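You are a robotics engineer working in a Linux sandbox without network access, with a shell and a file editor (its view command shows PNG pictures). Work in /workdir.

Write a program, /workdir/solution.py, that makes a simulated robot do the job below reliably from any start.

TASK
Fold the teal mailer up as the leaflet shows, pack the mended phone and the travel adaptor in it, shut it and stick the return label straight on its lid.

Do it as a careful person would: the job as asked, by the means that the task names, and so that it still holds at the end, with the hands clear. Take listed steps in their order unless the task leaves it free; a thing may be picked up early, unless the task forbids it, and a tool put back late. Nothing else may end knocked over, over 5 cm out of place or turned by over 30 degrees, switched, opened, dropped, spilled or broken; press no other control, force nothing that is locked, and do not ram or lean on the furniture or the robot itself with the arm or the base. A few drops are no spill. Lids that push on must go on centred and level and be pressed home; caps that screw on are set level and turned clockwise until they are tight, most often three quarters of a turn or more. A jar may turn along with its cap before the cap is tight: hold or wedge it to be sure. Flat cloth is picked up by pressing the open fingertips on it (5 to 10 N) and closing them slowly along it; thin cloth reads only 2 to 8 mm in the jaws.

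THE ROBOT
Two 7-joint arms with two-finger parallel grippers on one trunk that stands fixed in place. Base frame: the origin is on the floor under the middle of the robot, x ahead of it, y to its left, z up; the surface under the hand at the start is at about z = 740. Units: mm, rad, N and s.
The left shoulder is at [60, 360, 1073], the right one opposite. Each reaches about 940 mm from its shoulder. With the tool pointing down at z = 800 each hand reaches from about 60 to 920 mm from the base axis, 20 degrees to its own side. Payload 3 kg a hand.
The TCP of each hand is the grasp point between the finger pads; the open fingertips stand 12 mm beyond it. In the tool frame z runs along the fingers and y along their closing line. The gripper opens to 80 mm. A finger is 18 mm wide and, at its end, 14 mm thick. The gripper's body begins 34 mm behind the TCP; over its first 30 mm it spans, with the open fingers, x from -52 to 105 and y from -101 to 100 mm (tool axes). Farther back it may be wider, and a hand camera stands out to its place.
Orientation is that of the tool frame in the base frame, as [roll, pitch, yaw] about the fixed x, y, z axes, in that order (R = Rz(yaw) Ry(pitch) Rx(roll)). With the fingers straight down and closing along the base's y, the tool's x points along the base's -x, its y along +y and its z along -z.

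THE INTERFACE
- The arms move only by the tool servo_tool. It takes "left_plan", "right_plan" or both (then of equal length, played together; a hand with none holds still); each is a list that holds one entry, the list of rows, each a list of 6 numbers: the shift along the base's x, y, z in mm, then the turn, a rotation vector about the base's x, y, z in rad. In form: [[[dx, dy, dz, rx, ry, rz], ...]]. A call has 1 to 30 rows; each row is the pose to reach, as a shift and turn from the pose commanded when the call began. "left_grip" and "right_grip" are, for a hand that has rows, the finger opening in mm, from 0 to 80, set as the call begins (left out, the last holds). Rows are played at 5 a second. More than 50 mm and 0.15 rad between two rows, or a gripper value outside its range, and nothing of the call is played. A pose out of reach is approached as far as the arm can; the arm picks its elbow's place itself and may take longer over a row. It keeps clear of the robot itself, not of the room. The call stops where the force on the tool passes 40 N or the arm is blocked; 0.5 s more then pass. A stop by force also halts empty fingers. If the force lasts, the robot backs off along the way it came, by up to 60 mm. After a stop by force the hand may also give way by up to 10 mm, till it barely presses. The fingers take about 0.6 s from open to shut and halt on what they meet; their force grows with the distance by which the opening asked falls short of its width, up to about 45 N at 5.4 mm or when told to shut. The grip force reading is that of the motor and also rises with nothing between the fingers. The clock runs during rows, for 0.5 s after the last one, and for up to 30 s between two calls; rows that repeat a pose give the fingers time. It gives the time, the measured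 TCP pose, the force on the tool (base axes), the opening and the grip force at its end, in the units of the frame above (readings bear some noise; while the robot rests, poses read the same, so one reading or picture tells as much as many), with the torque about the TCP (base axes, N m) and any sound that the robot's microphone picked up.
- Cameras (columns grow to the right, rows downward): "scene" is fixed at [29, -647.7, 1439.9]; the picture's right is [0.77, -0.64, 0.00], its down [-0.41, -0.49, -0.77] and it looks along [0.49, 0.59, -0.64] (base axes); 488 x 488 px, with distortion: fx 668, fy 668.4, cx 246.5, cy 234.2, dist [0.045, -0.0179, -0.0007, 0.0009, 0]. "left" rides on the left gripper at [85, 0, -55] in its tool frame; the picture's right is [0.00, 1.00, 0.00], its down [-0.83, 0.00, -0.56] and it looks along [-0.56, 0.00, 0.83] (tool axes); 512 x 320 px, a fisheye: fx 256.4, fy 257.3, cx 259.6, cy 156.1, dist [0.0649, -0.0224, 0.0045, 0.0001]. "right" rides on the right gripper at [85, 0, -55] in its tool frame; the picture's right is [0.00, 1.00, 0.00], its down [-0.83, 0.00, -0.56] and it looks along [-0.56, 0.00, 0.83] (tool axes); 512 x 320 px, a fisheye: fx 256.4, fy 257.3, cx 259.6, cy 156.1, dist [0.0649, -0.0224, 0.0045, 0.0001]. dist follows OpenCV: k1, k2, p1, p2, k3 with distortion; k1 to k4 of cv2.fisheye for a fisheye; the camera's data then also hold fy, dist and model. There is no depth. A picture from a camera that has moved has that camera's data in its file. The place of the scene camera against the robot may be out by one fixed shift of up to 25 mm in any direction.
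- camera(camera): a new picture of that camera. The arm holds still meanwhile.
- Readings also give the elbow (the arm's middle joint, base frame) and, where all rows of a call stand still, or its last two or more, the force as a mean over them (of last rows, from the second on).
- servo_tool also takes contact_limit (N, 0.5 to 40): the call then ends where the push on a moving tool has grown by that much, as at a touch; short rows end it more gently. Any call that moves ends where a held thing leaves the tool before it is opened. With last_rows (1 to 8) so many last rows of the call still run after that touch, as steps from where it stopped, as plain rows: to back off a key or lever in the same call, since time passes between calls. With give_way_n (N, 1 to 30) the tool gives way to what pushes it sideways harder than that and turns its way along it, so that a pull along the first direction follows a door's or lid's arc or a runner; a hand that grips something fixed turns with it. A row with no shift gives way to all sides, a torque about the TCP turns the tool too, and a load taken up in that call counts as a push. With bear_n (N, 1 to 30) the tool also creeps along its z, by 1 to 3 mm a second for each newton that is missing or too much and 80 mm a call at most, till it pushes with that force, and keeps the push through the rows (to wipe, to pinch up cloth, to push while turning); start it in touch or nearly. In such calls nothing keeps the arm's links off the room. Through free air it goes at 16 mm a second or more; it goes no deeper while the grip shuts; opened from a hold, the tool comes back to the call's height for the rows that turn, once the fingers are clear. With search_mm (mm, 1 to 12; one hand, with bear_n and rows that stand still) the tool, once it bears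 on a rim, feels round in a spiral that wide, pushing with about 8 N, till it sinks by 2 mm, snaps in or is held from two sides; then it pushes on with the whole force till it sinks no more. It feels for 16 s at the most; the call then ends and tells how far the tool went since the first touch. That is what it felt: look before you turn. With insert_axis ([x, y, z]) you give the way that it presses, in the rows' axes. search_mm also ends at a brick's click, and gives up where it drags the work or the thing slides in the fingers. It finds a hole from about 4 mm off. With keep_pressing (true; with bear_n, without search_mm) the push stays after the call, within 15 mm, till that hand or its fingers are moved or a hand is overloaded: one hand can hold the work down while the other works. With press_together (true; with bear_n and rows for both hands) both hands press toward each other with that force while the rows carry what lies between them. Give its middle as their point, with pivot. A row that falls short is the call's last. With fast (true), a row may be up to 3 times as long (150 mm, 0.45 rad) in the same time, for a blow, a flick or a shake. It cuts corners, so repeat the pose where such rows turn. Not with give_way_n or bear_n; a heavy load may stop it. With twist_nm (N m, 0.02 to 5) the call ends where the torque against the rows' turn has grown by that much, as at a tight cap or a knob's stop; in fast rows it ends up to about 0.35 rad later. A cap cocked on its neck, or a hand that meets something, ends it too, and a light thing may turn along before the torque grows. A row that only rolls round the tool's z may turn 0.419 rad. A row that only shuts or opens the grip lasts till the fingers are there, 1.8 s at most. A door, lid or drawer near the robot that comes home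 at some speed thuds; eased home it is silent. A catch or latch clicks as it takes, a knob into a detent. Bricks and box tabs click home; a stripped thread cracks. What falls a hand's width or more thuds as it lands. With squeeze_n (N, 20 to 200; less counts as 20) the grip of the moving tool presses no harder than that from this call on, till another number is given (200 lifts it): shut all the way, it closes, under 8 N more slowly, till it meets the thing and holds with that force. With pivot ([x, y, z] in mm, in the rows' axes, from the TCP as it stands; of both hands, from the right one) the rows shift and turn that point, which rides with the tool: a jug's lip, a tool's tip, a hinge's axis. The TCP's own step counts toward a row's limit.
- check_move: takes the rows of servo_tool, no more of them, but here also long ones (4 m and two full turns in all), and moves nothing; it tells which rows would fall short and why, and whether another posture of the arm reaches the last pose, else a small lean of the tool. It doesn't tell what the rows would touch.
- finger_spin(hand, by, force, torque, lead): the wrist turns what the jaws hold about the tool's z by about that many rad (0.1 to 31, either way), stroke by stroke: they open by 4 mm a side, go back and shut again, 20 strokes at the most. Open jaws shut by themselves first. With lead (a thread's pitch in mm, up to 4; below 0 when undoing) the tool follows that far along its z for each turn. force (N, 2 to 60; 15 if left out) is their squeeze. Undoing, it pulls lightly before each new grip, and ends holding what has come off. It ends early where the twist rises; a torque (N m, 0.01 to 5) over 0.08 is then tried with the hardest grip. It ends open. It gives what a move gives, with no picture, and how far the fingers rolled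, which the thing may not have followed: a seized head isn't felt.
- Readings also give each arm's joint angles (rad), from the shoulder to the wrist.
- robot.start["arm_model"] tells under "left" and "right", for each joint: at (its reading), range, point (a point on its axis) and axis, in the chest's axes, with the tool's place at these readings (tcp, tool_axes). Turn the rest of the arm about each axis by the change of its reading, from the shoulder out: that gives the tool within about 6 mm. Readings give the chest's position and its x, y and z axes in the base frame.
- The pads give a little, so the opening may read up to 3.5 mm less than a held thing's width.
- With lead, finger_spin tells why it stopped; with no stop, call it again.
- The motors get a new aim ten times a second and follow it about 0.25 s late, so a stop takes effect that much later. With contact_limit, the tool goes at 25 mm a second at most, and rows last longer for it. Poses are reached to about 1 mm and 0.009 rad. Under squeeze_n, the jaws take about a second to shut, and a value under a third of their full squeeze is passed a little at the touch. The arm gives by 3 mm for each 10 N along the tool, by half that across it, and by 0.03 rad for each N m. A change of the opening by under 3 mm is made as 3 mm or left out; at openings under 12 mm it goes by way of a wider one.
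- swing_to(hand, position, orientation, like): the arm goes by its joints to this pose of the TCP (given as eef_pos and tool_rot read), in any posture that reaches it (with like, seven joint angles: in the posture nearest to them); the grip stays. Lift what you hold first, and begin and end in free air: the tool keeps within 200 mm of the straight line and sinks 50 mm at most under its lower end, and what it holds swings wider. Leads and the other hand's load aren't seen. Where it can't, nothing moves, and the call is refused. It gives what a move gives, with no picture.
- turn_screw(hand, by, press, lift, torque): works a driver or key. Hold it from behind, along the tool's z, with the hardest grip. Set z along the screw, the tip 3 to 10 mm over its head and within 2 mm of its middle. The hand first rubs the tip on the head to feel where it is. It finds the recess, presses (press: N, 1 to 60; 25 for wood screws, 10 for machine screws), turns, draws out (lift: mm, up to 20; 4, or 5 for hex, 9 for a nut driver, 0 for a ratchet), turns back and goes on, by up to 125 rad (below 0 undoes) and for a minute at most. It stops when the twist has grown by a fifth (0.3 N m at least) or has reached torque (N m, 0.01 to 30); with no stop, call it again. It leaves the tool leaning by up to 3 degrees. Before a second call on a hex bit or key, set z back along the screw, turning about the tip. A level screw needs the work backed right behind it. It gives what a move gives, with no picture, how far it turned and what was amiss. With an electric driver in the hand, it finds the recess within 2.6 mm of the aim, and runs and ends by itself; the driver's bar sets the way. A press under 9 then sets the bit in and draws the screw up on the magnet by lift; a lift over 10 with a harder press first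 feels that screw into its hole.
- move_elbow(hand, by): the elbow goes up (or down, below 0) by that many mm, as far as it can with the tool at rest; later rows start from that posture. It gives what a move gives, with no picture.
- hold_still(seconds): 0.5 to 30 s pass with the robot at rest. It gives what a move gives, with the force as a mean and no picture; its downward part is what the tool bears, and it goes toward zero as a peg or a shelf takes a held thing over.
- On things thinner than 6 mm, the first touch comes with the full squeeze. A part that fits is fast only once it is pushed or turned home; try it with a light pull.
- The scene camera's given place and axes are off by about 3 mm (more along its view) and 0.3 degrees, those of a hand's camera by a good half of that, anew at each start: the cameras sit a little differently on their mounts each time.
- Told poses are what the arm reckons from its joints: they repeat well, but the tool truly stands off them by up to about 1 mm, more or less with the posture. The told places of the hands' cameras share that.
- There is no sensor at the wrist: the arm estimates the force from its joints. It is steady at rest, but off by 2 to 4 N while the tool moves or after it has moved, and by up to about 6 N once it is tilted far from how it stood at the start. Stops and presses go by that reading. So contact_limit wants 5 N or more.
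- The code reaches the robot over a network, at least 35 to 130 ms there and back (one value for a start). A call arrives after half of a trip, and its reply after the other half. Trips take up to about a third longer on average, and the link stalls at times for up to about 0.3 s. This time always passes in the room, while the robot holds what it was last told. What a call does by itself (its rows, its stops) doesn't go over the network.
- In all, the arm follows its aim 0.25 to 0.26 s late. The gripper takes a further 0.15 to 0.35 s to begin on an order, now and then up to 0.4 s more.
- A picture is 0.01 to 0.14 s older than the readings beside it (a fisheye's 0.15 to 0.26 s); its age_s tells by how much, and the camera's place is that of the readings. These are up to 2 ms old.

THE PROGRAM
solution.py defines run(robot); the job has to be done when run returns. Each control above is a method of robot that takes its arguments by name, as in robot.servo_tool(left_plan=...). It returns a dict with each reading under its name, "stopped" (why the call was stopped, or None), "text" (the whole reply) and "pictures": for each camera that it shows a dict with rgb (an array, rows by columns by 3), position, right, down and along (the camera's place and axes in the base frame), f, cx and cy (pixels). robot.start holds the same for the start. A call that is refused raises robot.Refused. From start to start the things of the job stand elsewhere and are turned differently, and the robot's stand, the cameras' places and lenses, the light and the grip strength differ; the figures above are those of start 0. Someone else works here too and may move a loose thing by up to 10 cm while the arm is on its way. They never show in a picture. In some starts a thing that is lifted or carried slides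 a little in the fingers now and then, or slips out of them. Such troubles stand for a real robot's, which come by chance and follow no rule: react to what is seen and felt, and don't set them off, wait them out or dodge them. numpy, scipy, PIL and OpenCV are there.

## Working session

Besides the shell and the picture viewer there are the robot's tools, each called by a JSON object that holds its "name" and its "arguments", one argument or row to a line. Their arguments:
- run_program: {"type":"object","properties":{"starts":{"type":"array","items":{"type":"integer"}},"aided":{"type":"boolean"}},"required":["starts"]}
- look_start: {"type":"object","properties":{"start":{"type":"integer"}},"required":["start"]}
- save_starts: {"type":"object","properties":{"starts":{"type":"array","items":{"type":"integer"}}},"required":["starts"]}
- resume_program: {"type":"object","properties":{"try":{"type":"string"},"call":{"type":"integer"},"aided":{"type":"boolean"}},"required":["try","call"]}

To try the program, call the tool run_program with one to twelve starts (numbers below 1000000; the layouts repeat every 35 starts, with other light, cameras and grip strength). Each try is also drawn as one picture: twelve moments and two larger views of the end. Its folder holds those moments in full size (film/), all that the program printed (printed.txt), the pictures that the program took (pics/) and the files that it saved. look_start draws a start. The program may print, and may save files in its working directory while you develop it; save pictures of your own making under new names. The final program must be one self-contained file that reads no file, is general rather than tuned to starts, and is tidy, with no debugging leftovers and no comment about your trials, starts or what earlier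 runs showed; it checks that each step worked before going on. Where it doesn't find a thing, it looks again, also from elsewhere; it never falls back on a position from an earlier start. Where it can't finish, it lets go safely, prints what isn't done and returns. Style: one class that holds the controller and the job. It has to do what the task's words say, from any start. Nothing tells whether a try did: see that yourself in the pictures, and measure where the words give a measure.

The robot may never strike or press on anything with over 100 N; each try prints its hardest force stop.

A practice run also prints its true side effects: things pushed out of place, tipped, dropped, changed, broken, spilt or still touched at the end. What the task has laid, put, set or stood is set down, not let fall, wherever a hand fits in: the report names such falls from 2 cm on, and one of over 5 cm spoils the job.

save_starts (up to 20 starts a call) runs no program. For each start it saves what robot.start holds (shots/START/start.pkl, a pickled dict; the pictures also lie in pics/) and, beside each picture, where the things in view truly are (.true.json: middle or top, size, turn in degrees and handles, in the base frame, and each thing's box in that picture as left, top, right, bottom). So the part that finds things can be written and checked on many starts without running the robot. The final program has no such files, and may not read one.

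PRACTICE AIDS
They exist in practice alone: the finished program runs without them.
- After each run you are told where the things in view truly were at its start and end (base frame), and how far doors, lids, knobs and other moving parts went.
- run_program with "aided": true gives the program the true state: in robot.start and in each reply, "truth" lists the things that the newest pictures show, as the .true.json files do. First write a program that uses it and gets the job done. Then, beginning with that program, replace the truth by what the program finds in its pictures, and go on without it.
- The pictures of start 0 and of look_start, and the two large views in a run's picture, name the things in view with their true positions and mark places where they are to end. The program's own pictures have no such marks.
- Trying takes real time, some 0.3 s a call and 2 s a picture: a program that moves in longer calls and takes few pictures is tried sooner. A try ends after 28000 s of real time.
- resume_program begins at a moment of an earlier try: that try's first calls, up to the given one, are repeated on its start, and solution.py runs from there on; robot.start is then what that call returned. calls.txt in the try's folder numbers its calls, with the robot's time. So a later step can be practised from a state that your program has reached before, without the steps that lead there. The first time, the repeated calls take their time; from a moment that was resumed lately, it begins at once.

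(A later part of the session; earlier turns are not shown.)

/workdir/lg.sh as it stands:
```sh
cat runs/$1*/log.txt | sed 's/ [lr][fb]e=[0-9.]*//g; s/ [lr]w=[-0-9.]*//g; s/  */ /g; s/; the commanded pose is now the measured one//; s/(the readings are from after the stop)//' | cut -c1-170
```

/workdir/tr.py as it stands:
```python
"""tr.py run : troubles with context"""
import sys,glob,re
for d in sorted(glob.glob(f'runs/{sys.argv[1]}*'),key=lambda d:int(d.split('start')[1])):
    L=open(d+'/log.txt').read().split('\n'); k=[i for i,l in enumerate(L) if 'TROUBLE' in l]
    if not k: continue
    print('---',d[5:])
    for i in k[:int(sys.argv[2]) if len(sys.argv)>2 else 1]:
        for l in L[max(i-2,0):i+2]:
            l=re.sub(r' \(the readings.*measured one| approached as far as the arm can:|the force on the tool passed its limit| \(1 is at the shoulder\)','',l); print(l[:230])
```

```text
truly, parts that move: teal mailer left lid wing turns from 90 (shut) to 0 (open) degrees: 0 at the start, -15.9 to 172 on the way, 92.8 at the end; teal mailer left back ear turns from 90 (shut) to 0 (open) degrees: 0 at the start, 0 to 143.8 on the way, 89.5 at the end; teal mailer right inner wall turns from 90 (shut) to 0 (open) degrees: -0 at the start, -0.1 to 113.1 on the way, 89.3 at the end; teal mailer right front ear turns from 90 (shut) to 0 (open) degrees: -0 at the start, -0 to 138.6 on the way, 89.4 at the end; teal mailer right wall top turns from 90 (shut) to 0 (open) degrees: -0 at the start, -0.1 to 91.6 on the way, 90.1 at the end; teal mailer right outer wall turns from 90 (shut) to 0 (open) degrees: -0 at the start, -1.8 to 90.4 on the way, 89.6 at the end; teal mailer left inner wall turns from 90 (shut) to 0 (open) degrees: -0 at the start, -0 to 109.3 on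 the way, 89.8 at the end; teal mailer left wall top turns from 90 (shut) to 0 (open) degrees: -0 at the start, -0 to 99.3 on the way, 89.5 at the end
The mailer is folded, packed, shut and labelled.

start 14: the program ran to its end; ended at 1141 s after 703 calls; force stops 1, the hardest at 54 N; side effects: none; picture: runs/130_start14/film.png
truly, at the start (base frame, mm): teal mailer middle [702.0, -112.0, 741.0], turned 49.0 degrees; mended phone middle [635.0, 222.0, 748.0], turned -47.0 degrees; teal mailer inside top [699.0, -109.0, 743.0], turned 49.0 degrees; travel adaptor middle [767.0, 232.0, 751.0], turned 158.0 degrees; return label middle [458.0, -390.0, 815.0], turned -90.0 degrees; label feeder middle [509.0, -390.0, 777.0], turned -90.0 degrees; teal mailer left inner wall middle [578.0, -255.0, 741.0], turned to -0.0 degrees (shut 90.0, open 0.0); teal mailer left wall top middle [600.0, -229.0, 741.0], turned to -0.0 degrees (shut 90.0, open 0.0); teal mailer left outer wall middle [623.0, -203.0, 741.0], turned to -0.0 degrees (shut 90.0, open 0.0); teal mailer right lid wing middle [643.0, 71.0, 741.0], turned to 0.0 degrees (shut 90.0, open 0.0); teal mailer left front ear middle [693.0, -247.0, 741.0], turned to -0.0 degrees (shut 90.0, open 0.0); teal mailer left back ear middle [570.0, -140.0, 741.0], turned to 0.0 degrees (shut 90.0, open 0.0); teal mailer tuck flap middle [519.0, 47.0, 741.0], turned to -0.0 degrees (shut 90.0, open 0.0); teal mailer right back ear middle [711.0, 23.0, 741.0], turned to 0.0 degrees (shut 90.0, open 0.0); teal mailer lid middle [578.0, -4.0, 741.0], turned to -0.0 degrees (shut 90.0, open 0.0); teal mailer left lid wing middle [512.0, -80.0, 741.0], turned to 0.0 degrees (shut 90.0, open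 0.0)
truly, at the end (base frame, mm): teal mailer middle [530.0, 65.0, 741.0], turned -91.0 degrees; return label middle [531.0, 46.0, 804.0], turned -91.0 degrees; label feeder middle [509.0, -389.0, 777.0], turned -90.0 degrees; teal mailer left wall top middle [531.0, 150.0, 805.0], turned to 88.8 degrees (shut 90.0, open 0.0); teal mailer left outer wall middle [531.0, 154.0, 773.0], turned to 89.6 degrees (shut 90.0, open 0.0); teal mailer left lid wing middle [533.0, 141.0, 779.0], turned to 91.4 degrees (shut 90.0, open 0.0); teal mailer left inner wall middle [531.0, 146.0, 774.0], turned to 90.5 degrees (shut 90.0, open 0.0); teal mailer right wall top middle [529.0, -20.0, 805.0], turned to 81.3 degrees (shut 90.0, open 0.0); teal mailer right outer wall middle [529.0, -23.0, 773.0], turned to 89.6 degrees (shut 90.0, open 0.0); teal mailer lid middle [531.0, 65.0, 802.0], turned to 91.5 degrees (shut 90.0, open 0.0); teal mailer right inner wall middle [529.0, -16.0, 775.0], turned to 98.0 degrees (shut 90.0, open 0.0); teal mailer right lid wing middle [531.0, -12.0, 779.0], turned to 91.0 degrees (shut 90.0, open 0.0); teal mailer back wall middle [581.0, 64.0, 773.0], turned to 91.2 degrees (shut 90.0, open 0.0); teal mailer tuck flap middle [481.0, 66.0, 772.0], turned to 88.1 degrees (shut 90.0, open 0.0); teal mailer front wall middle [478.0, 66.0, 773.0], turned to 89.2 degrees (shut 90.0, open 0.0); laptop disk middle [568.0, -625.0, 797.0], turned 0.0 degrees
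truly, parts that move: teal mailer left inner wall turns from 90 (shut) to 0 (open) degrees: -0 at the start, -0 to 110.1 on the way, 90.5 at the end; teal mailer left wall top turns from 90 (shut) to 0 (open) degrees: -0 at the start, -0 to 99.4 on the way, 88.8 at the end; teal mailer left outer wall turns from 90 (shut) to 0 (open) degrees: -0 at the start, -0 to 90.4 on the way, 89.6 at the end; teal mailer right lid wing turns from 90 (shut) to 0 (open) degrees: 0 at the start, -17 to 172 on the way, 91 at the end; teal mailer left front ear turns from 90 (shut) to 0 (open) degrees: -0 at the start, -1.5 to 144.7 on the way, 89.4 at the end; teal mailer left back ear turns from 90 (shut) to 0 (open) degrees: 0 at the start, 0 to 143.5 on the way, 89.5 at the end; teal mailer tuck flap turns from 90 (shut) to 0 (open) degrees: -0 at the start, -0 to 119.1 on the way, 88.1 at the end; teal mailer right back ear turns from 90 (shut) to 0 (open) degrees: 0 at the start, -1.3 to 144.5 on the way, 89.5 at the end
The mailer is folded, packed, shut and labelled.

start 17: the program ran to its end; ended at 1148 s after 714 calls; force stops 2, the hardest at 50 N; side effects: none; picture: runs/130_start17/film.png
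truly, at the start (base frame, mm): teal mailer middle [639.0, 68.0, 741.0], turned -34.0 degrees; mended phone middle [595.0, 367.0, 748.0], turned 40.0 degrees; teal mailer inside top [641.0, 71.0, 743.0], turned -34.0 degrees; travel adaptor middle [694.0, 434.0, 751.0], turned -179.0 degrees; return label middle [475.0, -165.0, 815.0], turned -80.0 degrees; teal mailer right front ear middle [683.0, -59.0, 741.0], turned to -0.0 degrees (shut 90.0, open 0.0); label feeder middle [525.0, -155.0, 777.0], turned -80.0 degrees; teal mailer right wall top middle [768.0, -18.0, 741.0], turned to -0.0 degrees (shut 90.0, open 0.0); teal mailer right outer wall middle [739.0, 1.0, 741.0], turned to -0.0 degrees (shut 90.0, open 0.0); teal mailer right inner wall middle [796.0, -37.0, 741.0], turned to -0.0 degrees (shut 90.0, open 0.0); teal mailer front wall middle [593.0, -1.0, 741.0], turned to 0.0 degrees (shut 90.0, open 0.0); teal mailer right back ear middle [774.0, 76.0, 741.0], turned to 0.0 degrees (shut 90.0, open 0.0); teal mailer left lid wing middle [647.0, 260.0, 741.0], turned to 0.0 degrees (shut 90.0, open 0.0); teal mailer back wall middle [685.0, 137.0, 741.0], turned to -0.0 degrees (shut 90.0, open 0.0); teal mailer left front ear middle [504.0, 60.0, 741.0], turned to -0.0 degrees (shut 90.0, open 0.0); teal mailer left back ear middle [595.0, 196.0, 741.0], turned to 0.0 degrees (shut 90.0, open 0.0)
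truly, at the end (base frame, mm): teal mailer middle [534.0, 165.0, 741.0], turned -91.0 degrees; return label middle [532.0, 147.0, 804.0], turned -91.0 degrees; label feeder middle [525.0, -155.0, 777.0], turned -80.0 degrees; teal mailer left wall top middle [536.0, 250.0, 805.0], turned to 89.7 degrees (shut 90.0, open 0.0); teal mailer left outer wall middle [536.0, 253.0, 773.0], turned to 89.6 degrees (shut 90.0, open 0.0); teal mailer left lid wing middle [537.0, 242.0, 779.0], turned to 90.4 degrees (shut 90.0, open 0.0); teal mailer left inner wall middle [536.0, 246.0, 774.0], turned to 89.6 degrees (shut 90.0, open 0.0); teal mailer lid middle [534.0, 165.0, 802.0], turned to 91.5 degrees (shut 90.0, open 0.0); teal mailer back wall middle [584.0, 164.0, 773.0], turned to 91.2 degrees (shut 90.0, open 0.0); teal mailer front wall middle [482.0, 166.0, 773.0], turned to 89.2 degrees (shut 90.0, open 0.0); teal mailer tuck flap middle [485.0, 166.0, 772.0], turned to 88.1 degrees (shut 90.0, open 0.0); laptop disk middle [568.0, -475.0, 797.0], turned 0.0 degrees; teal mailer right wall top middle [531.0, 80.0, 805.0], turned to 90.0 degrees (shut 90.0, open 0.0); drive stand middle [568.0, -475.0, 754.0], turned 0.0 degrees; teal mailer right lid wing middle [533.0, 88.0, 779.0], turned to 89.5 degrees (shut 90.0, open 0.0); teal mailer right outer wall middle [531.0, 76.0, 773.0], turned to 89.6 degrees (shut 90.0, open 0.0)
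truly, parts that move: teal mailer right front ear turns from 90 (shut) to 0 (open) degrees: -0 at the start, -0.4 to 136.9 on the way, 89.4 at the end; teal mailer right wall top turns from 90 (shut) to 0 (open) degrees: -0 at the start, -0 to 90.8 on the way, 90 at the end; teal mailer right outer wall turns from 90 (shut) to 0 (open) degrees: -0 at the start, -2.1 to 90.5 on the way, 89.6 at the end; teal mailer right inner wall turns from 90 (shut) to 0 (open) degrees: -0 at the start, -0 to 123.5 on the way, 89.4 at the end; teal mailer front wall turns from 90 (shut) to 0 (open) degrees: 0 at the start, -2.2 to 123.5 on the way, 89.2 at the end; teal mailer right back ear turns from 90 (shut) to 0 (open) degrees: 0 at the start, -0.4 to 141.1 on the way, 89.5 at the end; teal mailer left lid wing turns from 90 (shut) to 0 (open) degrees: 0 at the start, -16.6 to 172 on the way, 90.4 at the end; teal mailer back wall turns from 90 (shut) to 0 (open) degrees: -0 at the start, -0 to 136.2 on the way, 91.2 at the end
The mailer is folded, packed, shut and labelled.

start 18: the program ran to its end; ended at 212 s after 179 calls; force stops 0; side effects: none; picture: runs/130_start18/film.png
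truly, at the start (base frame, mm): teal mailer middle [627.0, 129.0, 741.0], turned -161.0 degrees; mended phone middle [738.0, 386.0, 748.0], turned -52.0 degrees; teal mailer inside top [628.0, 126.0, 743.0], turned -161.0 degrees; travel adaptor middle [432.0, 356.0, 751.0], turned -173.0 degrees; return label middle [591.0, -208.0, 815.0], turned -98.0 degrees; teal mailer right back ear middle [552.0, 17.0, 741.0], turned to 0.0 degrees (shut 90.0, open 0.0); teal mailer right lid wing middle [587.0, -59.0, 741.0], turned to 0.0 degrees (shut 90.0, open 0.0); teal mailer right inner wall middle [449.0, 67.0, 741.0], turned to -0.0 degrees (shut 90.0, open 0.0); teal mailer right wall top middle [481.0, 78.0, 741.0], turned to -0.0 degrees (shut 90.0, open 0.0); teal mailer right outer wall middle [514.0, 90.0, 741.0], turned to -0.0 degrees (shut 90.0, open 0.0); label feeder middle [642.0, -215.0, 777.0], turned -98.0 degrees; teal mailer lid middle [681.0, -26.0, 741.0], turned to -0.0 degrees (shut 90.0, open 0.0); teal mailer back wall middle [654.0, 51.0, 741.0], turned to -0.0 degrees (shut 90.0, open 0.0); teal mailer right front ear middle [498.0, 171.0, 741.0], turned to -0.0 degrees (shut 90.0, open 0.0); teal mailer tuck flap middle [707.0, -99.0, 741.0], turned to -0.0 degrees (shut 90.0, open 0.0); teal mailer front wall middle [599.0, 207.0, 741.0], turned to 0.0 degrees (shut 90.0, open 0.0)
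truly, at the end (base frame, mm): teal mailer middle [548.0, -151.0, 65.0], turned 145.0 degrees; mended phone middle [799.0, 488.0, 748.0], turned -179.0 degrees; travel adaptor middle [696.0, 526.0, 751.0], turned 0.0 degrees; return label middle [591.0, -208.0, 815.0], turned -98.0 degrees; label feeder middle [642.0, -215.0, 777.0], turned -98.0 degrees
truly, parts that move: teal mailer right back ear turns from 90 (shut) to 0 (open) degrees: 0 at the start, 0 to 1.3 on the way, 1.2 at the end; teal mailer right lid wing turns from 90 (shut) to 0 (open) degrees: 0 at the start, 0 to 0 on the way, 0 at the end; teal mailer right inner wall turns from 90 (shut) to 0 (open) degrees: -0 at the start, -0.1 to -0 on the way, -0.1 at the end; teal mailer right wall top turns from 90 (shut) to 0 (open) degrees: -0 at the start, -0 to -0 on the way, -0 at the end; teal mailer right outer wall turns from 90 (shut) to 0 (open) degrees: -0 at the start, -0.1 to 0.8 on the way, 0.5 at the end; teal mailer lid turns from 90 (shut) to 0 (open) degrees: -0 at the start, -0.7 to 1.1 on the way, -0.7 at the end; teal mailer back wall turns from 90 (shut) to 0 (open) degrees: -0 at the start, -0.6 to 1.6 on the way, -0.6 at the end; teal mailer right front ear turns from 90 (shut) to 0 (open) degrees: -0 at the start, -0 to 1.1 on the way, 0.4 at the end
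Trouble while trying to fold the front wall: the mailer does not look as it should
Trouble while trying to fold the front wall: the blank is not to be seen
Trouble while trying to fold the front wall: the blank is not to be seen
Not done: fold the front wall, fold the back wall, turn in the left ears, turn in the right ears, lock the right wall, lock the left wall, open the lid wide, pack the phone, pack the adaptor, fold the left wing, fold the right wing, shut the lid, stick the label on

start 22: the program ran to its end; ended at 1006 s after 639 calls; force stops 1, the hardest at 48 N; side effects: none; picture: runs/130_start22/film.png
truly, at the start (base frame, mm): teal mailer middle [492.0, -27.0, 741.0], turned -78.0 degrees; mended phone middle [698.0, 176.0, 748.0], turned -167.0 degrees; teal mailer inside top [496.0, -26.0, 743.0], turned -78.0 degrees; travel adaptor middle [561.0, 293.0, 751.0], turned 45.0 degrees; return label middle [519.0, -379.0, 815.0], turned -78.0 degrees; teal mailer left back ear middle [550.0, 95.0, 741.0], turned to 0.0 degrees (shut 90.0, open 0.0); teal mailer left inner wall middle [454.0, 158.0, 741.0], turned to -0.0 degrees (shut 90.0, open 0.0); teal mailer left lid wing middle [633.0, 105.0, 741.0], turned to 0.0 degrees (shut 90.0, open 0.0); teal mailer left wall top middle [461.0, 125.0, 741.0], turned to -0.0 degrees (shut 90.0, open 0.0); teal mailer left outer wall middle [468.0, 91.0, 741.0], turned to -0.0 degrees (shut 90.0, open 0.0); label feeder middle [569.0, -369.0, 777.0], turned -78.0 degrees; teal mailer right inner wall middle [531.0, -212.0, 741.0], turned to -0.0 degrees (shut 90.0, open 0.0); teal mailer right back ear middle [594.0, -115.0, 741.0], turned to 0.0 degrees (shut 90.0, open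 0.0); teal mailer right wall top middle [524.0, -178.0, 741.0], turned to -0.0 degrees (shut 90.0, open 0.0); teal mailer right lid wing middle [674.0, -91.0, 741.0], turned to 0.0 degrees (shut 90.0, open 0.0); teal mailer right outer wall middle [517.0, -144.0, 741.0], turned to -0.0 degrees (shut 90.0, open 0.0)
truly, at the end (base frame, mm): return label middle [469.0, -275.0, 890.0], turned -171.0 degrees; label feeder middle [568.0, -369.0, 777.0], turned -78.0 degrees; teal mailer left wall top middle [530.0, 169.0, 805.0], turned to 89.8 degrees (shut 90.0, open 0.0); teal mailer left outer wall middle [530.0, 172.0, 773.0], turned to 89.6 degrees (shut 90.0, open 0.0); teal mailer left lid wing middle [531.0, 161.0, 779.0], turned to 89.1 degrees (shut 90.0, open 0.0); teal mailer left inner wall middle [530.0, 165.0, 774.0], turned to 89.6 degrees (shut 90.0, open 0.0); teal mailer right wall top middle [524.0, -1.0, 805.0], turned to 89.8 degrees (shut 90.0, open 0.0); teal mailer lid middle [527.0, 84.0, 802.0], turned to 91.5 degrees (shut 90.0, open 0.0); teal mailer right outer wall middle [524.0, -5.0, 773.0], turned to 89.6 degrees (shut 90.0, open 0.0); teal mailer right inner wall middle [524.0, 2.0, 774.0], turned to 89.5 degrees (shut 90.0, open 0.0); teal mailer back wall middle [578.0, 82.0, 773.0], turned to 91.2 degrees (shut 90.0, open 0.0); teal mailer front wall middle [475.0, 86.0, 773.0], turned to 89.2 degrees (shut 90.0, open 0.0); teal mailer tuck flap middle [478.0, 86.0, 772.0], turned to 88.1 degrees (shut 90.0, open 0.0); laptop disk middle [568.0, -625.0, 797.0], turned 0.0 degrees
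truly, parts that move: teal mailer left back ear turns from 90 (shut) to 0 (open) degrees: 0 at the start, 0 to 140.8 on the way, 89.5 at the end; teal mailer left inner wall turns from 90 (shut) to 0 (open) degrees: -0 at the start, -0 to 109.1 on the way, 89.6 at the end; teal mailer left lid wing turns from 90 (shut) to 0 (open) degrees: 0 at the start, -16.1 to 172 on the way, 89.1 at the end; teal mailer left wall top turns from 90 (shut) to 0 (open) degrees: -0 at the start, -0 to 99.5 on the way, 89.8 at the end; teal mailer left outer wall turns from 90 (shut) to 0 (open) degrees: -0 at the start, -0 to 90.3 on the way, 89.6 at the end; teal mailer right inner wall turns from 90 (shut) to 0 (open) degrees: -0 at the start, -0.1 to 113.8 on the way, 89.5 at the end; teal mailer right back ear turns from 90 (shut) to 0 (open) degrees: 0 at the start, -2.6 to 143.3 on the way, 89.5 at the end; teal mailer right wall top turns from 90 (shut) to 0 (open) degrees: -0 at the start, -0.1 to 90.1 on the way, 89.8 at the end
Trouble while trying to stick the label on: a pose is out of reach
Trouble while trying to stick the label on: a pose is out of reach
Trouble while trying to stick the label on: a pose is out of reach
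Not done: stick the label on

start 33: the program ran to its end; ended at 1188 s after 686 calls; force stops 1, the hardest at 54 N; side effects: none; picture: runs/130_start33/film.png
truly, at the start (base frame, mm): teal mailer middle [545.0, 33.0, 741.0], turned -99.0 degrees; mended phone middle [655.0, 378.0, 748.0], turned 86.0 degrees; teal mailer inside top [549.0, 32.0, 743.0], turned -99.0 degrees; travel adaptor middle [496.0, 517.0, 751.0], turned 148.0 degrees; return label middle [546.0, -275.0, 815.0], turned -81.0 degrees; label feeder middle [596.0, -267.0, 777.0], turned -81.0 degrees; teal mailer right lid wing middle [692.0, -92.0, 741.0], turned to 0.0 degrees (shut 90.0, open 0.0); teal mailer right back ear middle [609.0, -86.0, 741.0], turned to 0.0 degrees (shut 90.0, open 0.0); teal mailer right wall top middle [521.0, -120.0, 741.0], turned to -0.0 degrees (shut 90.0, open 0.0); teal mailer right outer wall middle [526.0, -86.0, 741.0], turned to -0.0 degrees (shut 90.0, open 0.0); teal mailer right inner wall middle [516.0, -154.0, 741.0], turned to -0.0 degrees (shut 90.0, open 0.0); teal mailer lid middle [707.0, 7.0, 741.0], turned to -0.0 degrees (shut 90.0, open 0.0); teal mailer left inner wall middle [574.0, 219.0, 741.0], turned to -0.0 degrees (shut 90.0, open 0.0); teal mailer back wall middle [627.0, 20.0, 741.0], turned to -0.0 degrees (shut 90.0, open 0.0); teal mailer left wall top middle [569.0, 186.0, 741.0], turned to -0.0 degrees (shut 90.0, open 0.0); teal mailer tuck flap middle [784.0, -5.0, 741.0], turned to -0.0 degrees (shut 90.0, open 0.0)
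truly, at the end (base frame, mm): teal mailer middle [531.0, 73.0, 741.0], turned -92.0 degrees; return label middle [529.0, 54.0, 804.0], turned -92.0 degrees; label feeder middle [595.0, -267.0, 777.0], turned -81.0 degrees; teal mailer left wall top middle [534.0, 158.0, 805.0], turned to 90.4 degrees (shut 90.0, open 0.0); teal mailer left outer wall middle [534.0, 161.0, 773.0], turned to 89.6 degrees (shut 90.0, open 0.0); teal mailer left lid wing middle [535.0, 149.0, 779.0], turned to 92.6 degrees (shut 90.0, open 0.0); teal mailer left inner wall middle [534.0, 154.0, 774.0], turned to 88.9 degrees (shut 90.0, open 0.0); teal mailer right wall top middle [529.0, -12.0, 805.0], turned to 89.8 degrees (shut 90.0, open 0.0); teal mailer lid middle [532.0, 73.0, 802.0], turned to 91.5 degrees (shut 90.0, open 0.0); laptop disk middle [568.0, -525.0, 797.0], turned 0.0 degrees; teal mailer right outer wall middle [529.0, -16.0, 773.0], turned to 89.6 degrees (shut 90.0, open 0.0); teal mailer right inner wall middle [529.0, -8.0, 774.0], turned to 89.5 degrees (shut 90.0, open 0.0); teal mailer right lid wing middle [531.0, -4.0, 779.0], turned to 90.1 degrees (shut 90.0, open 0.0); teal mailer back wall middle [582.0, 72.0, 773.0], turned to 91.2 degrees (shut 90.0, open 0.0); teal mailer front wall middle [479.0, 74.0, 773.0], turned to 89.2 degrees (shut 90.0, open 0.0); teal mailer tuck flap middle [482.0, 74.0, 772.0], turned to 88.1 degrees (shut 90.0, open 0.0)
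truly, parts that move: teal mailer right lid wing turns from 90 (shut) to 0 (open) degrees: 0 at the start, -17.4 to 172 on the way, 90.1 at the end; teal mailer right back ear turns from 90 (shut) to 0 (open) degrees: 0 at the start, -0.9 to 144.2 on the way, 89.5 at the end; teal mailer right wall top turns from 90 (shut) to 0 (open) degrees: -0 at the start, -0.1 to 90.3 on the way, 89.8 at the end; teal mailer right outer wall turns from 90 (shut) to 0 (open) degrees: -0 at the start, -1.8 to 90.4 on the way, 89.6 at the end; teal mailer right inner wall turns from 90 (shut) to 0 (open) degrees: -0 at the start, -0.1 to 111.5 on the way, 89.5 at the end; teal mailer lid turns from 90 (shut) to 0 (open) degrees: -0 at the start, -77.3 to 91.5 on the way, 91.5 at the end; teal mailer left inner wall turns from 90 (shut) to 0 (open) degrees: -0 at the start, -0 to 111.3 on the way, 88.9 at the end; teal mailer back wall turns from 90 (shut) to 0 (open) degrees: -0 at the start, -0.1 to 137.7 on the way, 91.2 at the end
Trouble while trying to fold the back wall: the right hand has missed the card
The mailer is folded, packed, shut and labelled.

start 31: the program ran to its end; ended at 992 s after 627 calls; force stops 0; side effects: none; picture: runs/130_start31/film.png
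truly, at the start (base frame, mm): teal mailer middle [559.0, 95.0, 741.0], turned -85.0 degrees; mended phone middle [440.0, 311.0, 748.0], turned 17.0 degrees; teal mailer inside top [563.0, 95.0, 743.0], turned -85.0 degrees; travel adaptor middle [573.0, 496.0, 751.0], turned 6.0 degrees; return label middle [439.0, -282.0, 815.0], turned -62.0 degrees; teal mailer right back ear middle [650.0, -5.0, 741.0], turned to 0.0 degrees (shut 90.0, open 0.0); teal mailer right outer wall middle [570.0, -25.0, 741.0], turned to -0.0 degrees (shut 90.0, open 0.0); teal mailer right wall top middle [573.0, -59.0, 741.0], turned to -0.0 degrees (shut 90.0, open 0.0); teal mailer left inner wall middle [542.0, 283.0, 741.0], turned to -0.0 degrees (shut 90.0, open 0.0); teal mailer right inner wall middle [576.0, -93.0, 741.0], turned to -0.0 degrees (shut 90.0, open 0.0); teal mailer right lid wing middle [732.0, 10.0, 741.0], turned to 0.0 degrees (shut 90.0, open 0.0); teal mailer left wall top middle [545.0, 249.0, 741.0], turned to -0.0 degrees (shut 90.0, open 0.0); teal mailer right front ear middle [488.0, -20.0, 741.0], turned to -0.0 degrees (shut 90.0, open 0.0); teal mailer back wall middle [642.0, 102.0, 741.0], turned to -0.0 degrees (shut 90.0, open 0.0); teal mailer left outer wall middle [548.0, 214.0, 741.0], turned to -0.0 degrees (shut 90.0, open 0.0); teal mailer lid middle [723.0, 110.0, 741.0], turned to -0.0 degrees (shut 90.0, open 0.0)
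truly, at the end (base frame, mm): return label middle [420.0, -195.0, 879.0], turned -3.0 degrees; label feeder middle [484.0, -258.0, 777.0], turned -62.0 degrees; teal mailer left wall top middle [533.0, 161.0, 805.0], turned to 89.8 degrees (shut 90.0, open 0.0); teal mailer right wall top middle [525.0, -10.0, 805.0], turned to 83.7 degrees (shut 90.0, open 0.0); teal mailer left outer wall middle [533.0, 164.0, 773.0], turned to 89.6 degrees (shut 90.0, open 0.0); teal mailer left lid wing middle [534.0, 152.0, 779.0], turned to 91.1 degrees (shut 90.0, open 0.0); teal mailer left inner wall middle [533.0, 157.0, 774.0], turned to 89.5 degrees (shut 90.0, open 0.0); teal mailer right outer wall middle [525.0, -13.0, 773.0], turned to 89.6 degrees (shut 90.0, open 0.0); teal mailer right inner wall middle [525.0, -6.0, 775.0], turned to 95.6 degrees (shut 90.0, open 0.0); teal mailer lid middle [529.0, 75.0, 802.0], turned to 91.5 degrees (shut 90.0, open 0.0); teal mailer front wall middle [477.0, 78.0, 773.0], turned to 89.2 degrees (shut 90.0, open 0.0); teal mailer tuck flap middle [480.0, 78.0, 772.0], turned to 88.1 degrees (shut 90.0, open 0.0); teal mailer back wall middle [580.0, 73.0, 773.0], turned to 91.2 degrees (shut 90.0, open 0.0); laptop disk middle [518.0, -525.0, 797.0], turned 0.0 degrees; drive stand middle [518.0, -525.0, 754.0], turned 0.0 degrees
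truly, parts that move: teal mailer right back ear turns from 90 (shut) to 0 (open) degrees: 0 at the start, -1.1 to 144.1 on the way, 89.5 at the end; teal mailer right outer wall turns from 90 (shut) to 0 (open) degrees: -0 at the start, -1.6 to 90.4 on the way, 89.6 at the end; teal mailer right wall top turns from 90 (shut) to 0 (open) degrees: -0 at the start, -0 to 98.5 on the way, 83.7 at the end; teal mailer left inner wall turns from 90 (shut) to 0 (open) degrees: -0 at the start, -0.1 to 109.9 on the way, 89.5 at the end; teal mailer right inner wall turns from 90 (shut) to 0 (open) degrees: -0 at the start, -0.1 to 109.6 on the way, 95.6 at the end; teal mailer right lid wing turns from 90 (shut) to 0 (open) degrees: 0 at the start, -16.3 to 172 on the way, 90.8 at the end; teal mailer left wall top turns from 90 (shut) to 0 (open) degrees: -0 at the start, -0 to 99.4 on the way, 89.8 at the end; teal mailer right front ear turns from 90 (shut) to 0 (open) degrees: -0 at the start, -0.4 to 137 on the way, 89.4 at the end
Trouble while trying to stick the label on: a pose is out of reach
Trouble while trying to stick the label on: a pose is out of reach
Trouble while trying to stick the label on: a pose is out of reach
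Not done: stick the label on

start 13: the program ran to its end; ended at 649 s after 385 calls; force stops 3, the hardest at 56 N; side effects: none; picture: runs/130_start13/film.png
truly, at the start (base frame, mm): teal mailer middle [490.0, 217.0, 741.0], turned -48.0 degrees; mended phone middle [644.0, 503.0, 748.0], turned 94.0 degrees; teal mailer inside top [493.0, 220.0, 743.0], turned -48.0 degrees; travel adaptor middle [464.0, 521.0, 751.0], turned -69.0 degrees; return label middle [440.0, -259.0, 815.0], turned -101.0 degrees; teal mailer right inner wall middle [616.0, 77.0, 741.0], turned to -0.0 degrees (shut 90.0, open 0.0); teal mailer right wall top middle [593.0, 102.0, 741.0], turned to -0.0 degrees (shut 90.0, open 0.0); teal mailer right outer wall middle [570.0, 128.0, 741.0], turned to -0.0 degrees (shut 90.0, open 0.0); teal mailer right front ear middle [501.0, 83.0, 741.0], turned to -0.0 degrees (shut 90.0, open 0.0); teal mailer left lid wing middle [545.0, 401.0, 741.0], turned to 0.0 degrees (shut 90.0, open 0.0); teal mailer right back ear middle [622.0, 192.0, 741.0], turned to 0.0 degrees (shut 90.0, open 0.0); teal mailer left back ear middle [478.0, 352.0, 741.0], turned to 0.0 degrees (shut 90.0, open 0.0); teal mailer left inner wall middle [363.0, 357.0, 741.0], turned to -0.0 degrees (shut 90.0, open 0.0); teal mailer left wall top middle [386.0, 332.0, 741.0], turned to -0.0 degrees (shut 90.0, open 0.0); mailer leaflet middle [929.0, 103.0, 873.0], turned -90.0 degrees; teal mailer left outer wall middle [409.0, 306.0, 741.0], turned to -0.0 degrees (shut 90.0, open 0.0)
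truly, at the end (base frame, mm): teal mailer middle [533.0, 76.0, 741.0], turned -90.0 degrees; mended phone middle [644.0, 503.0, 748.0], turned 94.0 degrees; teal mailer inside top [537.0, 76.0, 743.0], turned -90.0 degrees; travel adaptor middle [464.0, 521.0, 751.0], turned -69.0 degrees; return label middle [440.0, -259.0, 815.0], turned -101.0 degrees; teal mailer tuck flap middle [588.0, 76.0, 932.0], turned to 0.1 degrees (shut 90.0, open 0.0); teal mailer left lid wing middle [588.0, 176.0, 854.0], turned to -4.3 degrees (shut 90.0, open 0.0); teal mailer left inner wall middle [533.0, 188.0, 821.0], turned to 9.1 degrees (shut 90.0, open 0.0); teal mailer lid middle [586.0, 76.0, 854.0], turned to -0.5 degrees (shut 90.0, open 0.0); teal mailer right lid wing middle [588.0, -24.0, 854.0], turned to -3.5 degrees (shut 90.0, open 0.0); teal mailer left wall top middle [533.0, 205.0, 792.0], turned to 63.4 degrees (shut 90.0, open 0.0); teal mailer right wall top middle [532.0, -9.0, 805.0], turned to 90.3 degrees (shut 90.0, open 0.0); teal mailer left front ear middle [504.0, 163.0, 772.0], turned to 85.6 degrees (shut 90.0, open 0.0); teal mailer left back ear middle [562.0, 163.0, 772.0], turned to 85.1 degrees (shut 90.0, open 0.0); teal mailer left outer wall middle [533.0, 185.0, 765.0], turned to 48.6 degrees (shut 90.0, open 0.0); teal mailer front wall middle [481.0, 76.0, 773.0], turned to 89.6 degrees (shut 90.0, open 0.0)
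truly, parts that move: teal mailer right inner wall turns from 90 (shut) to 0 (open) degrees: -0 at the start, -0 to 123.5 on the way, 89.1 at the end; teal mailer right wall top turns from 90 (shut) to 0 (open) degrees: -0 at the start, -0 to 90.5 on the way, 90.3 at the end; teal mailer right outer wall turns from 90 (shut) to 0 (open) degrees: -0 at the start, -1.6 to 90.5 on the way, 89.6 at the end; teal mailer right front ear turns from 90 (shut) to 0 (open) degrees: -0 at the start, -0.6 to 135.2 on the way, 89.4 at the end; teal mailer left lid wing turns from 90 (shut) to 0 (open) degrees: 0 at the start, -16.7 to 2.8 on the way, -4.3 at the end; teal mailer right back ear turns from 90 (shut) to 0 (open) degrees: 0 at the start, -1.5 to 145 on the way, 89.4 at the end; teal mailer left back ear turns from 90 (shut) to 0 (open) degrees: 0 at the start, 0 to 144.2 on the way, 85.1 at the end; teal mailer left inner wall turns from 90 (shut) to 0 (open) degrees: -0 at the start, -0 to 90.5 on the way, 9.1 at the end
Trouble while trying to lock the left wall: the left hand has missed the card
Trouble while trying to lock the left wall: stopped in row 4 (left hand): the force on the tool passed its limit at 41 N (the readings are from after the stop); the commanded pose is now the measured one
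Trouble while trying to lock the left wall: stopped in row 5 (left hand): the force on the tool passed its limit at 56 N (the readings are from after the stop); the commanded pose is now the measured one
Not done: lock the left wall, open the lid wide, pack the phone, pack the adaptor, fold the left wing, fold the right wing, shut the lid, stick the label on

start 10: the program ran to its end; ended at 1010 s after 663 calls; force stops 0; side effects: ret label does not stay where it was left; picture: runs/130_start10/film.png
truly, at the start (base frame, mm): teal mailer middle [530.0, 9.0, 741.0], turned -102.0 degrees; mended phone middle [539.0, 325.0, 748.0], turned -82.0 degrees; teal mailer inside top [534.0, 8.0, 743.0], turned -102.0 degrees; travel adaptor middle [681.0, 165.0, 751.0], turned -20.0 degrees; return label middle [452.0, -420.0, 815.0], turned -63.0 degrees; teal mailer left inner wall middle [570.0, 193.0, 741.0], turned to -0.0 degrees (shut 90.0, open 0.0); teal mailer left wall top middle [563.0, 160.0, 741.0], turned to -0.0 degrees (shut 90.0, open 0.0); teal mailer left outer wall middle [556.0, 126.0, 741.0], turned to -0.0 degrees (shut 90.0, open 0.0); teal mailer left front ear middle [473.0, 131.0, 741.0], turned to -0.0 degrees (shut 90.0, open 0.0); teal mailer left back ear middle [633.0, 96.0, 741.0], turned to 0.0 degrees (shut 90.0, open 0.0); teal mailer front wall middle [449.0, 26.0, 741.0], turned to 0.0 degrees (shut 90.0, open 0.0); teal mailer left lid wing middle [712.0, 71.0, 741.0], turned to 0.0 degrees (shut 90.0, open 0.0); teal mailer right inner wall middle [489.0, -176.0, 741.0], turned to -0.0 degrees (shut 90.0, open 0.0); teal mailer right wall top middle [497.0, -143.0, 741.0], turned to -0.0 degrees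 (shut 90.0, open 0.0); teal mailer back wall middle [611.0, -9.0, 741.0], turned to -0.0 degrees (shut 90.0, open 0.0); teal mailer right outer wall middle [504.0, -109.0, 741.0], turned to -0.0 degrees (shut 90.0, open 0.0)
truly, at the end (base frame, mm): return label middle [450.0, -214.0, 878.0], turned -1.0 degrees; label feeder middle [497.0, -398.0, 777.0], turned -63.0 degrees; teal mailer left wall top middle [534.0, 159.0, 805.0], turned to 89.6 degrees (shut 90.0, open 0.0); teal mailer right wall top middle [527.0, -11.0, 805.0], turned to 88.5 degrees (shut 90.0, open 0.0); teal mailer left outer wall middle [534.0, 162.0, 773.0], turned to 89.6 degrees (shut 90.0, open 0.0); teal mailer left lid wing middle [535.0, 150.0, 779.0], turned to 92.2 degrees (shut 90.0, open 0.0); teal mailer left inner wall middle [534.0, 155.0, 774.0], turned to 89.8 degrees (shut 90.0, open 0.0); teal mailer right outer wall middle [527.0, -15.0, 773.0], turned to 89.6 degrees (shut 90.0, open 0.0); teal mailer right inner wall middle [527.0, -8.0, 774.0], turned to 90.9 degrees (shut 90.0, open 0.0); teal mailer lid middle [531.0, 74.0, 802.0], turned to 91.5 degrees (shut 90.0, open 0.0); teal mailer front wall middle [479.0, 76.0, 773.0], turned to 89.2 degrees (shut 90.0, open 0.0); teal mailer tuck flap middle [482.0, 76.0, 772.0], turned to 88.1 degrees (shut 90.0, open 0.0); teal mailer back wall middle [581.0, 72.0, 773.0], turned to 91.2 degrees (shut 90.0, open 0.0)
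truly, parts that move: teal mailer left inner wall turns from 90 (shut) to 0 (open) degrees: -0 at the start, -0 to 109.1 on the way, 89.8 at the end; teal mailer left wall top turns from 90 (shut) to 0 (open) degrees: -0 at the start, -0 to 99.4 on the way, 89.6 at the end; teal mailer left outer wall turns from 90 (shut) to 0 (open) degrees: -0 at the start, -0.1 to 90.4 on the way, 89.6 at the end; teal mailer left front ear turns from 90 (shut) to 0 (open) degrees: -0 at the start, -1.4 to 140.6 on the way, 89.4 at the end; teal mailer left back ear turns from 90 (shut) to 0 (open) degrees: 0 at the start, 0 to 145 on the way, 89.5 at the end; teal mailer front wall turns from 90 (shut) to 0 (open) degrees: 0 at the start, -1.5 to 123.5 on the way, 89.2 at the end; teal mailer left lid wing turns from 90 (shut) to 0 (open) degrees: 0 at the start, -15.7 to 172 on the way, 92.2 at the end; teal mailer right inner wall turns from 90 (shut) to 0 (open) degrees: -0 at the start, -0.6 to 111.9 on the way, 90.9 at the end
Trouble while trying to make room on the table: stopped in row 5 (left hand): the held thing left the tool; the commanded pose is now the measured one
Trouble while trying to stick the label on: a pose is out of reach
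Trouble while trying to stick the label on: a pose is out of reach
Trouble while trying to stick the label on: a pose is out of reach
Not done: stick the label on

start 21: the program ran to its end; ended at 1007 s after 640 calls; force stops 1, the hardest at 52 N; side effects: none; picture: runs/130_start21/film.png
truly, at the start (base frame, mm): teal mailer middle [559.0, 129.0, 741.0], turned 122.0 degrees; mended phone middle [621.0, 339.0, 748.0], turned -28.0 degrees; teal mailer inside top [556.0, 127.0, 743.0], turned 122.0 degrees; travel adaptor middle [745.0, 147.0, 751.0], turned 94.0 degrees; return label middle [478.0, -394.0, 815.0], turned -60.0 degrees; teal mailer right wall top middle [477.0, 261.0, 741.0], turned to -0.0 degrees (shut 90.0, open 0.0); teal mailer right inner wall middle [459.0, 289.0, 741.0], turned to -0.0 degrees (shut 90.0, open 0.0); teal mailer right outer wall middle [495.0, 231.0, 741.0], turned to -0.0 degrees (shut 90.0, open 0.0); teal mailer right back ear middle [433.0, 177.0, 741.0], turned to 0.0 degrees (shut 90.0, open 0.0); teal mailer right front ear middle [571.0, 264.0, 741.0], turned to -0.0 degrees (shut 90.0, open 0.0); teal mailer right lid wing middle [367.0, 127.0, 741.0], turned to 0.0 degrees (shut 90.0, open 0.0); teal mailer back wall middle [488.0, 85.0, 741.0], turned to -0.0 degrees (shut 90.0, open 0.0); label feeder middle [522.0, -369.0, 777.0], turned -60.0 degrees; teal mailer left inner wall middle [659.0, -31.0, 741.0], turned to -0.0 degrees (shut 90.0, open 0.0); teal mailer front wall middle [629.0, 173.0, 741.0], turned to 0.0 degrees (shut 90.0, open 0.0); teal mailer left wall top middle [641.0, -2.0, 741.0], turned to -0.0 degrees (shut 90.0, open 0.0)
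truly, at the end (base frame, mm): teal mailer middle [558.0, 167.0, 791.0], turned -93.0 degrees; return label middle [478.0, -394.0, 815.0], turned -60.0 degrees; teal mailer front wall middle [575.0, 166.0, 849.0], turned to 89.2 degrees (shut 90.0, open 0.0); teal mailer left front ear middle [585.0, 251.0, 827.0], turned to 89.4 degrees (shut 90.0, open 0.0); teal mailer left outer wall middle [594.0, 254.0, 799.0], turned to 89.6 degrees (shut 90.0, open 0.0); teal mailer right outer wall middle [584.0, 77.0, 799.0], turned to 89.5 degrees (shut 90.0, open 0.0); label feeder middle [522.0, -369.0, 777.0], turned -60.0 degrees; teal mailer left lid wing middle [688.0, 237.0, 774.0], turned to 91.6 degrees (shut 90.0, open 0.0); teal mailer right lid wing middle [680.0, 88.0, 773.0], turned to 102.3 degrees (shut 90.0, open 0.0); teal mailer lid middle [682.0, 161.0, 751.0], turned to -18.8 degrees (shut 90.0, open 0.0); teal mailer tuck flap middle [759.0, 156.0, 744.0], turned to 0.8 degrees (shut 90.0, open 0.0); laptop disk middle [518.0, -575.0, 797.0], turned 0.0 degrees; drive stand middle [518.0, -575.0, 754.0], turned 0.0 degrees
truly, parts that move: teal mailer right wall top turns from 90 (shut) to 0 (open) degrees: -0 at the start, -0 to 98.9 on the way, 89.3 at the end; teal mailer right inner wall turns from 90 (shut) to 0 (open) degrees: -0 at the start, -0 to 112.6 on the way, 90.1 at the end; teal mailer right outer wall turns from 90 (shut) to 0 (open) degrees: -0 at the start, -1.9 to 90.4 on the way, 89.5 at the end; teal mailer right back ear turns from 90 (shut) to 0 (open) degrees: 0 at the start, -0.9 to 144.1 on the way, 89.4 at the end; teal mailer right front ear turns from 90 (shut) to 0 (open) degrees: -0 at the start, -0.5 to 137 on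 the way, 89.4 at the end; teal mailer right lid wing turns from 90 (shut) to 0 (open) degrees: 0 at the start, -16.7 to 172 on the way, 102.3 at the end; teal mailer back wall turns from 90 (shut) to 0 (open) degrees: -0 at the start, -0 to 137.6 on the way, 89.1 at the end; teal mailer left inner wall turns from 90 (shut) to 0 (open) degrees: -0 at the start, -0 to 109.5 on the way, 88.9 at the end
Trouble while trying to shut the lid: the mailer does not look as it should
Trouble while trying to shut the lid: the mailer does not look as it should
Trouble while trying to shut the lid: the mailer does not look as it should
Not done: shut the lid, stick the label on
```

```bash
cd /workdir && python3 tr.py 130 1; for s in 0 22; do grep -A14 "== stick" runs/130_start$s/log.txt | sed 's/right hand would fall short: //' | cut -c1-190; done
```

```text
--- 130_start0
[606] refused swing_to it found no way there; nothing moved
[607] # ['right hand out of reach, row 4 (row 4: joint 5, 7 at its end; short by 39.0 mm and 0.035 rad)']
[607] TROUBLE a pose is out of reach ['stick_label:1642', 'reach:405', 'move:277']
[611] state F=89.2 b=91.2 l=91.5 K=88.1 lw=90.6 lo=89.6 lt=90.5 ro=89.6 rt=89.5 ri=89.9 (-0.2 -1.0 0.1)old l[-264.6    1.8  227.9] F1 w80 r[313.7 -92.5 200.9] F2 w0
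--- 130_start4
[56] adaptor 0.47 (-0.4 -1.5 0.8) [517.5 350.5]
[60] # ['stopped in row 4 (left hand): the held thing left the tool; the commanded pose is now the measured one']
[60] TROUBLE stopped in row 4 (left hand): the held thing left the tool; the commanded pose is now the measured one ['clear_table:1682', 'park:925', 'carry_thing:866']
[64] state (-0.8 -0.5 0.3) l[-283.  -133.3   47.1] F1 w15 r[210.9 187.9 359. ] F1 w80
--- 130_start10
[28] adaptor 0.74 (0.8 0.2 0.2) [682.9 165. ]
[32] # ['stopped in row 5 (left hand): the held thing left the tool; the commanded pose is now the measured one']
[32] TROUBLE stopped in row 5 (left hand): the held thing left the tool; the commanded pose is now the measured one ['clear_table:1682', 'park:925', 'carry_thing:866']
[36] state (1.0 1.5 -0.4) l[-281.   151.7   46.4] F2 w36 r[210.2  10.  358.7] F2 w80
--- 130_start13
[298] measure True 0.92 [0.56, 0.92, 0.56] (0.0 -1.0 0.0) -> (0.8 -1.2 -0.4)
[298] == roll_left 524 1084
[325] TROUBLE the left hand has missed the card ['roll_left:1376', 'roll_side:1313', 'pinch_wall:1324']
[329] state F=89.8 b=89.1 lfe=89.3 lw=-4.4 lo=88.5 lt=79.2 li=80.3 rbe=89.4 ro=89.6 rt=90.3 ri=89.0 (0.8 -0.2 -0.4) l[-81.   -9.7  28.2] F2 w26 r[ 53.4 -51.1  40. ] F2 w3
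--- 130_start18
[133] measure False 0.07 [0.0, 0.0, 0.07] (-93.3 -121.0 1.1) -> (-93.3 -121.0 1.1) front=0/54
[137] measure False 0.09 [0.09, 0.09, 0.05] (-63.4 -64.9 0.1) -> (-63.4 -64.9 0.1) front=0/55
[137] TROUBLE the mailer does not look as it should ['fold_front:1168', 'look:1065']
[141] state F=55.3 (-64.4 -64.9 0.1) l[-242.1   14.6  227.8] F2 w0 r[101.2 -10.5 248. ] F1 w80
--- 130_start21
[585] measure False 0.42 [0.01, 0.01, 0.42] (88.7 -21.3 3.3) -> (88.7 -21.3 3.3)
[590] measure False 0.10 [0.0, 0.0, 0.1] (88.7 -21.3 3.3) -> (88.7 -21.3 3.3)
[590] TROUBLE the mailer does not look as it should ['hold_side:1479', 'look:1065']
[594] state F=89.2 l=-18.8 lfe=89.4 lw=91.6 lo=89.6 rw=102.3 ro=89.5 rt=89.3 (88.7 -21.3 3.3) l[-101.7  -10.   247.9] F3 w80 r[339.9   6.  227.8] F2 w80
--- 130_start22
[598] refused swing_to it found no way there; nothing moved
[599] # ['right hand out of reach, row 3 (row 3: joint 5, 7 at its end; short by 33.0 mm and 0.035 rad)']
[599] TROUBLE a pose is out of reach ['stick_label:1642', 'reach:405', 'move:277']
[603] state F=89.2 b=91.2 l=91.5 K=88.1 lw=89.1 lo=89.6 lt=89.8 li=89.6 ro=89.6 rt=89.8 ri=89.5 (-2.0 -2.6 -0.2)old l[-258.2    6.1  228.2] F1 w80 r[345.1 -18.4 201. ] F1 w0
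--- 130_start31
[586] refused swing_to it found no way there; nothing moved
[587] # ['right hand out of reach, row 2 (row 2: joint 5, 7 at its end; short by 6.0 mm and 0.017 rad)']
[587] TROUBLE a pose is out of reach ['stick_label:1642', 'reach:405', 'move:277']
[591] state F=89.2 b=91.2 l=91.5 K=88.1 lw=91.1 lo=89.6 lt=89.8 ro=89.6 rt=83.7 ri=95.6 (-2.3 -0.9 0.1)old l[-260.3   -0.8  227.9] F2 w80 r[271.4 -89.3 201.6] F3 w0
--- 130_start33
[97] measure True 0.99 [0.83, 0.83] (-4.3 11.8 -1.8) -> (0.5 -0.5 -0.4) front=54/54
[97] == fold_back 141 213
[104] TROUBLE the right hand has missed the card ['fold_back:1184', 'hold_front:1106', 'check_pinch:1073']
[108] state F=73.6 (-2.2 -16.5 2.6) l[-264.    30.4  227.6] F3 w0 r[ 59.7 -50.5  37. ] F12 w7
[605] == stick_label 989 2242
[606] refused swing_to it found no way there; nothing moved
[606] refused swing_to it found no way there; nothing moved
[606] refused swing_to it found no way there; nothing moved
[606] refused swing_to it found no way there; nothing moved
[606] refused swing_to it found no way there; nothing moved
[606] refused swing_to it found no way there; nothing moved
[606] refused swing_to it found no way there; nothing moved
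[606] refused swing_to it found no way there; nothing moved
[606] refused swing_to it found no way there; nothing moved
[606] refused swing_to it found no way there; nothing moved
[607] # ['right hand out of reach, approached as far as the arm can: row 4 (row 4: joint 5, 7 at its end (1 is at the shoulder); short by 39.0 mm and 0.035 rad)']
[607] TROUBLE a pose is out of reach ['stick_label:1642', 'reach:405', 'move:277']
[611] state F=89.2 b=91.2 l=91.5 K=88.1 lw=90.6 lo=89.6 lt=90.5 ro=89.6 rt=89.5 ri=89.9 (-0.2 -1.0 0.1)old l[-264.6    1.8  227.9] F1 w80 r[313.7 -92.5 200.9] F2 w0
[611] recover
[597] == stick_label 993 2182
[598] refused swing_to it found no way there; nothing moved
[598] refused swing_to it found no way there; nothing moved
[598] refused swing_to it found no way there; nothing moved
[598] refused swing_to it found no way there; nothing moved
[598] refused swing_to it found no way there; nothing moved
[598] refused swing_to it found no way there; nothing moved
[598] refused swing_to it found no way there; nothing moved
[598] refused swing_to it found no way there; nothing moved
[598] refused swing_to it found no way there; nothing moved
[598] refused swing_to it found no way there; nothing moved
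[599] # ['right hand out of reach, approached as far as the arm can: row 3 (row 3: joint 5, 7 at its end (1 is at the shoulder); short by 33.0 mm and 0.035 rad)']
[599] TROUBLE a pose is out of reach ['stick_label:1642', 'reach:405', 'move:277']
[603] state F=89.2 b=91.2 l=91.5 K=88.1 lw=89.1 lo=89.6 lt=89.8 li=89.6 ro=89.6 rt=89.8 ri=89.5 (-2.0 -2.6 -0.2)old l[-258.2    6.1  228.2] F1 w80 r[345.1 -18.4 201. ] F1 w0
[603] recover
```

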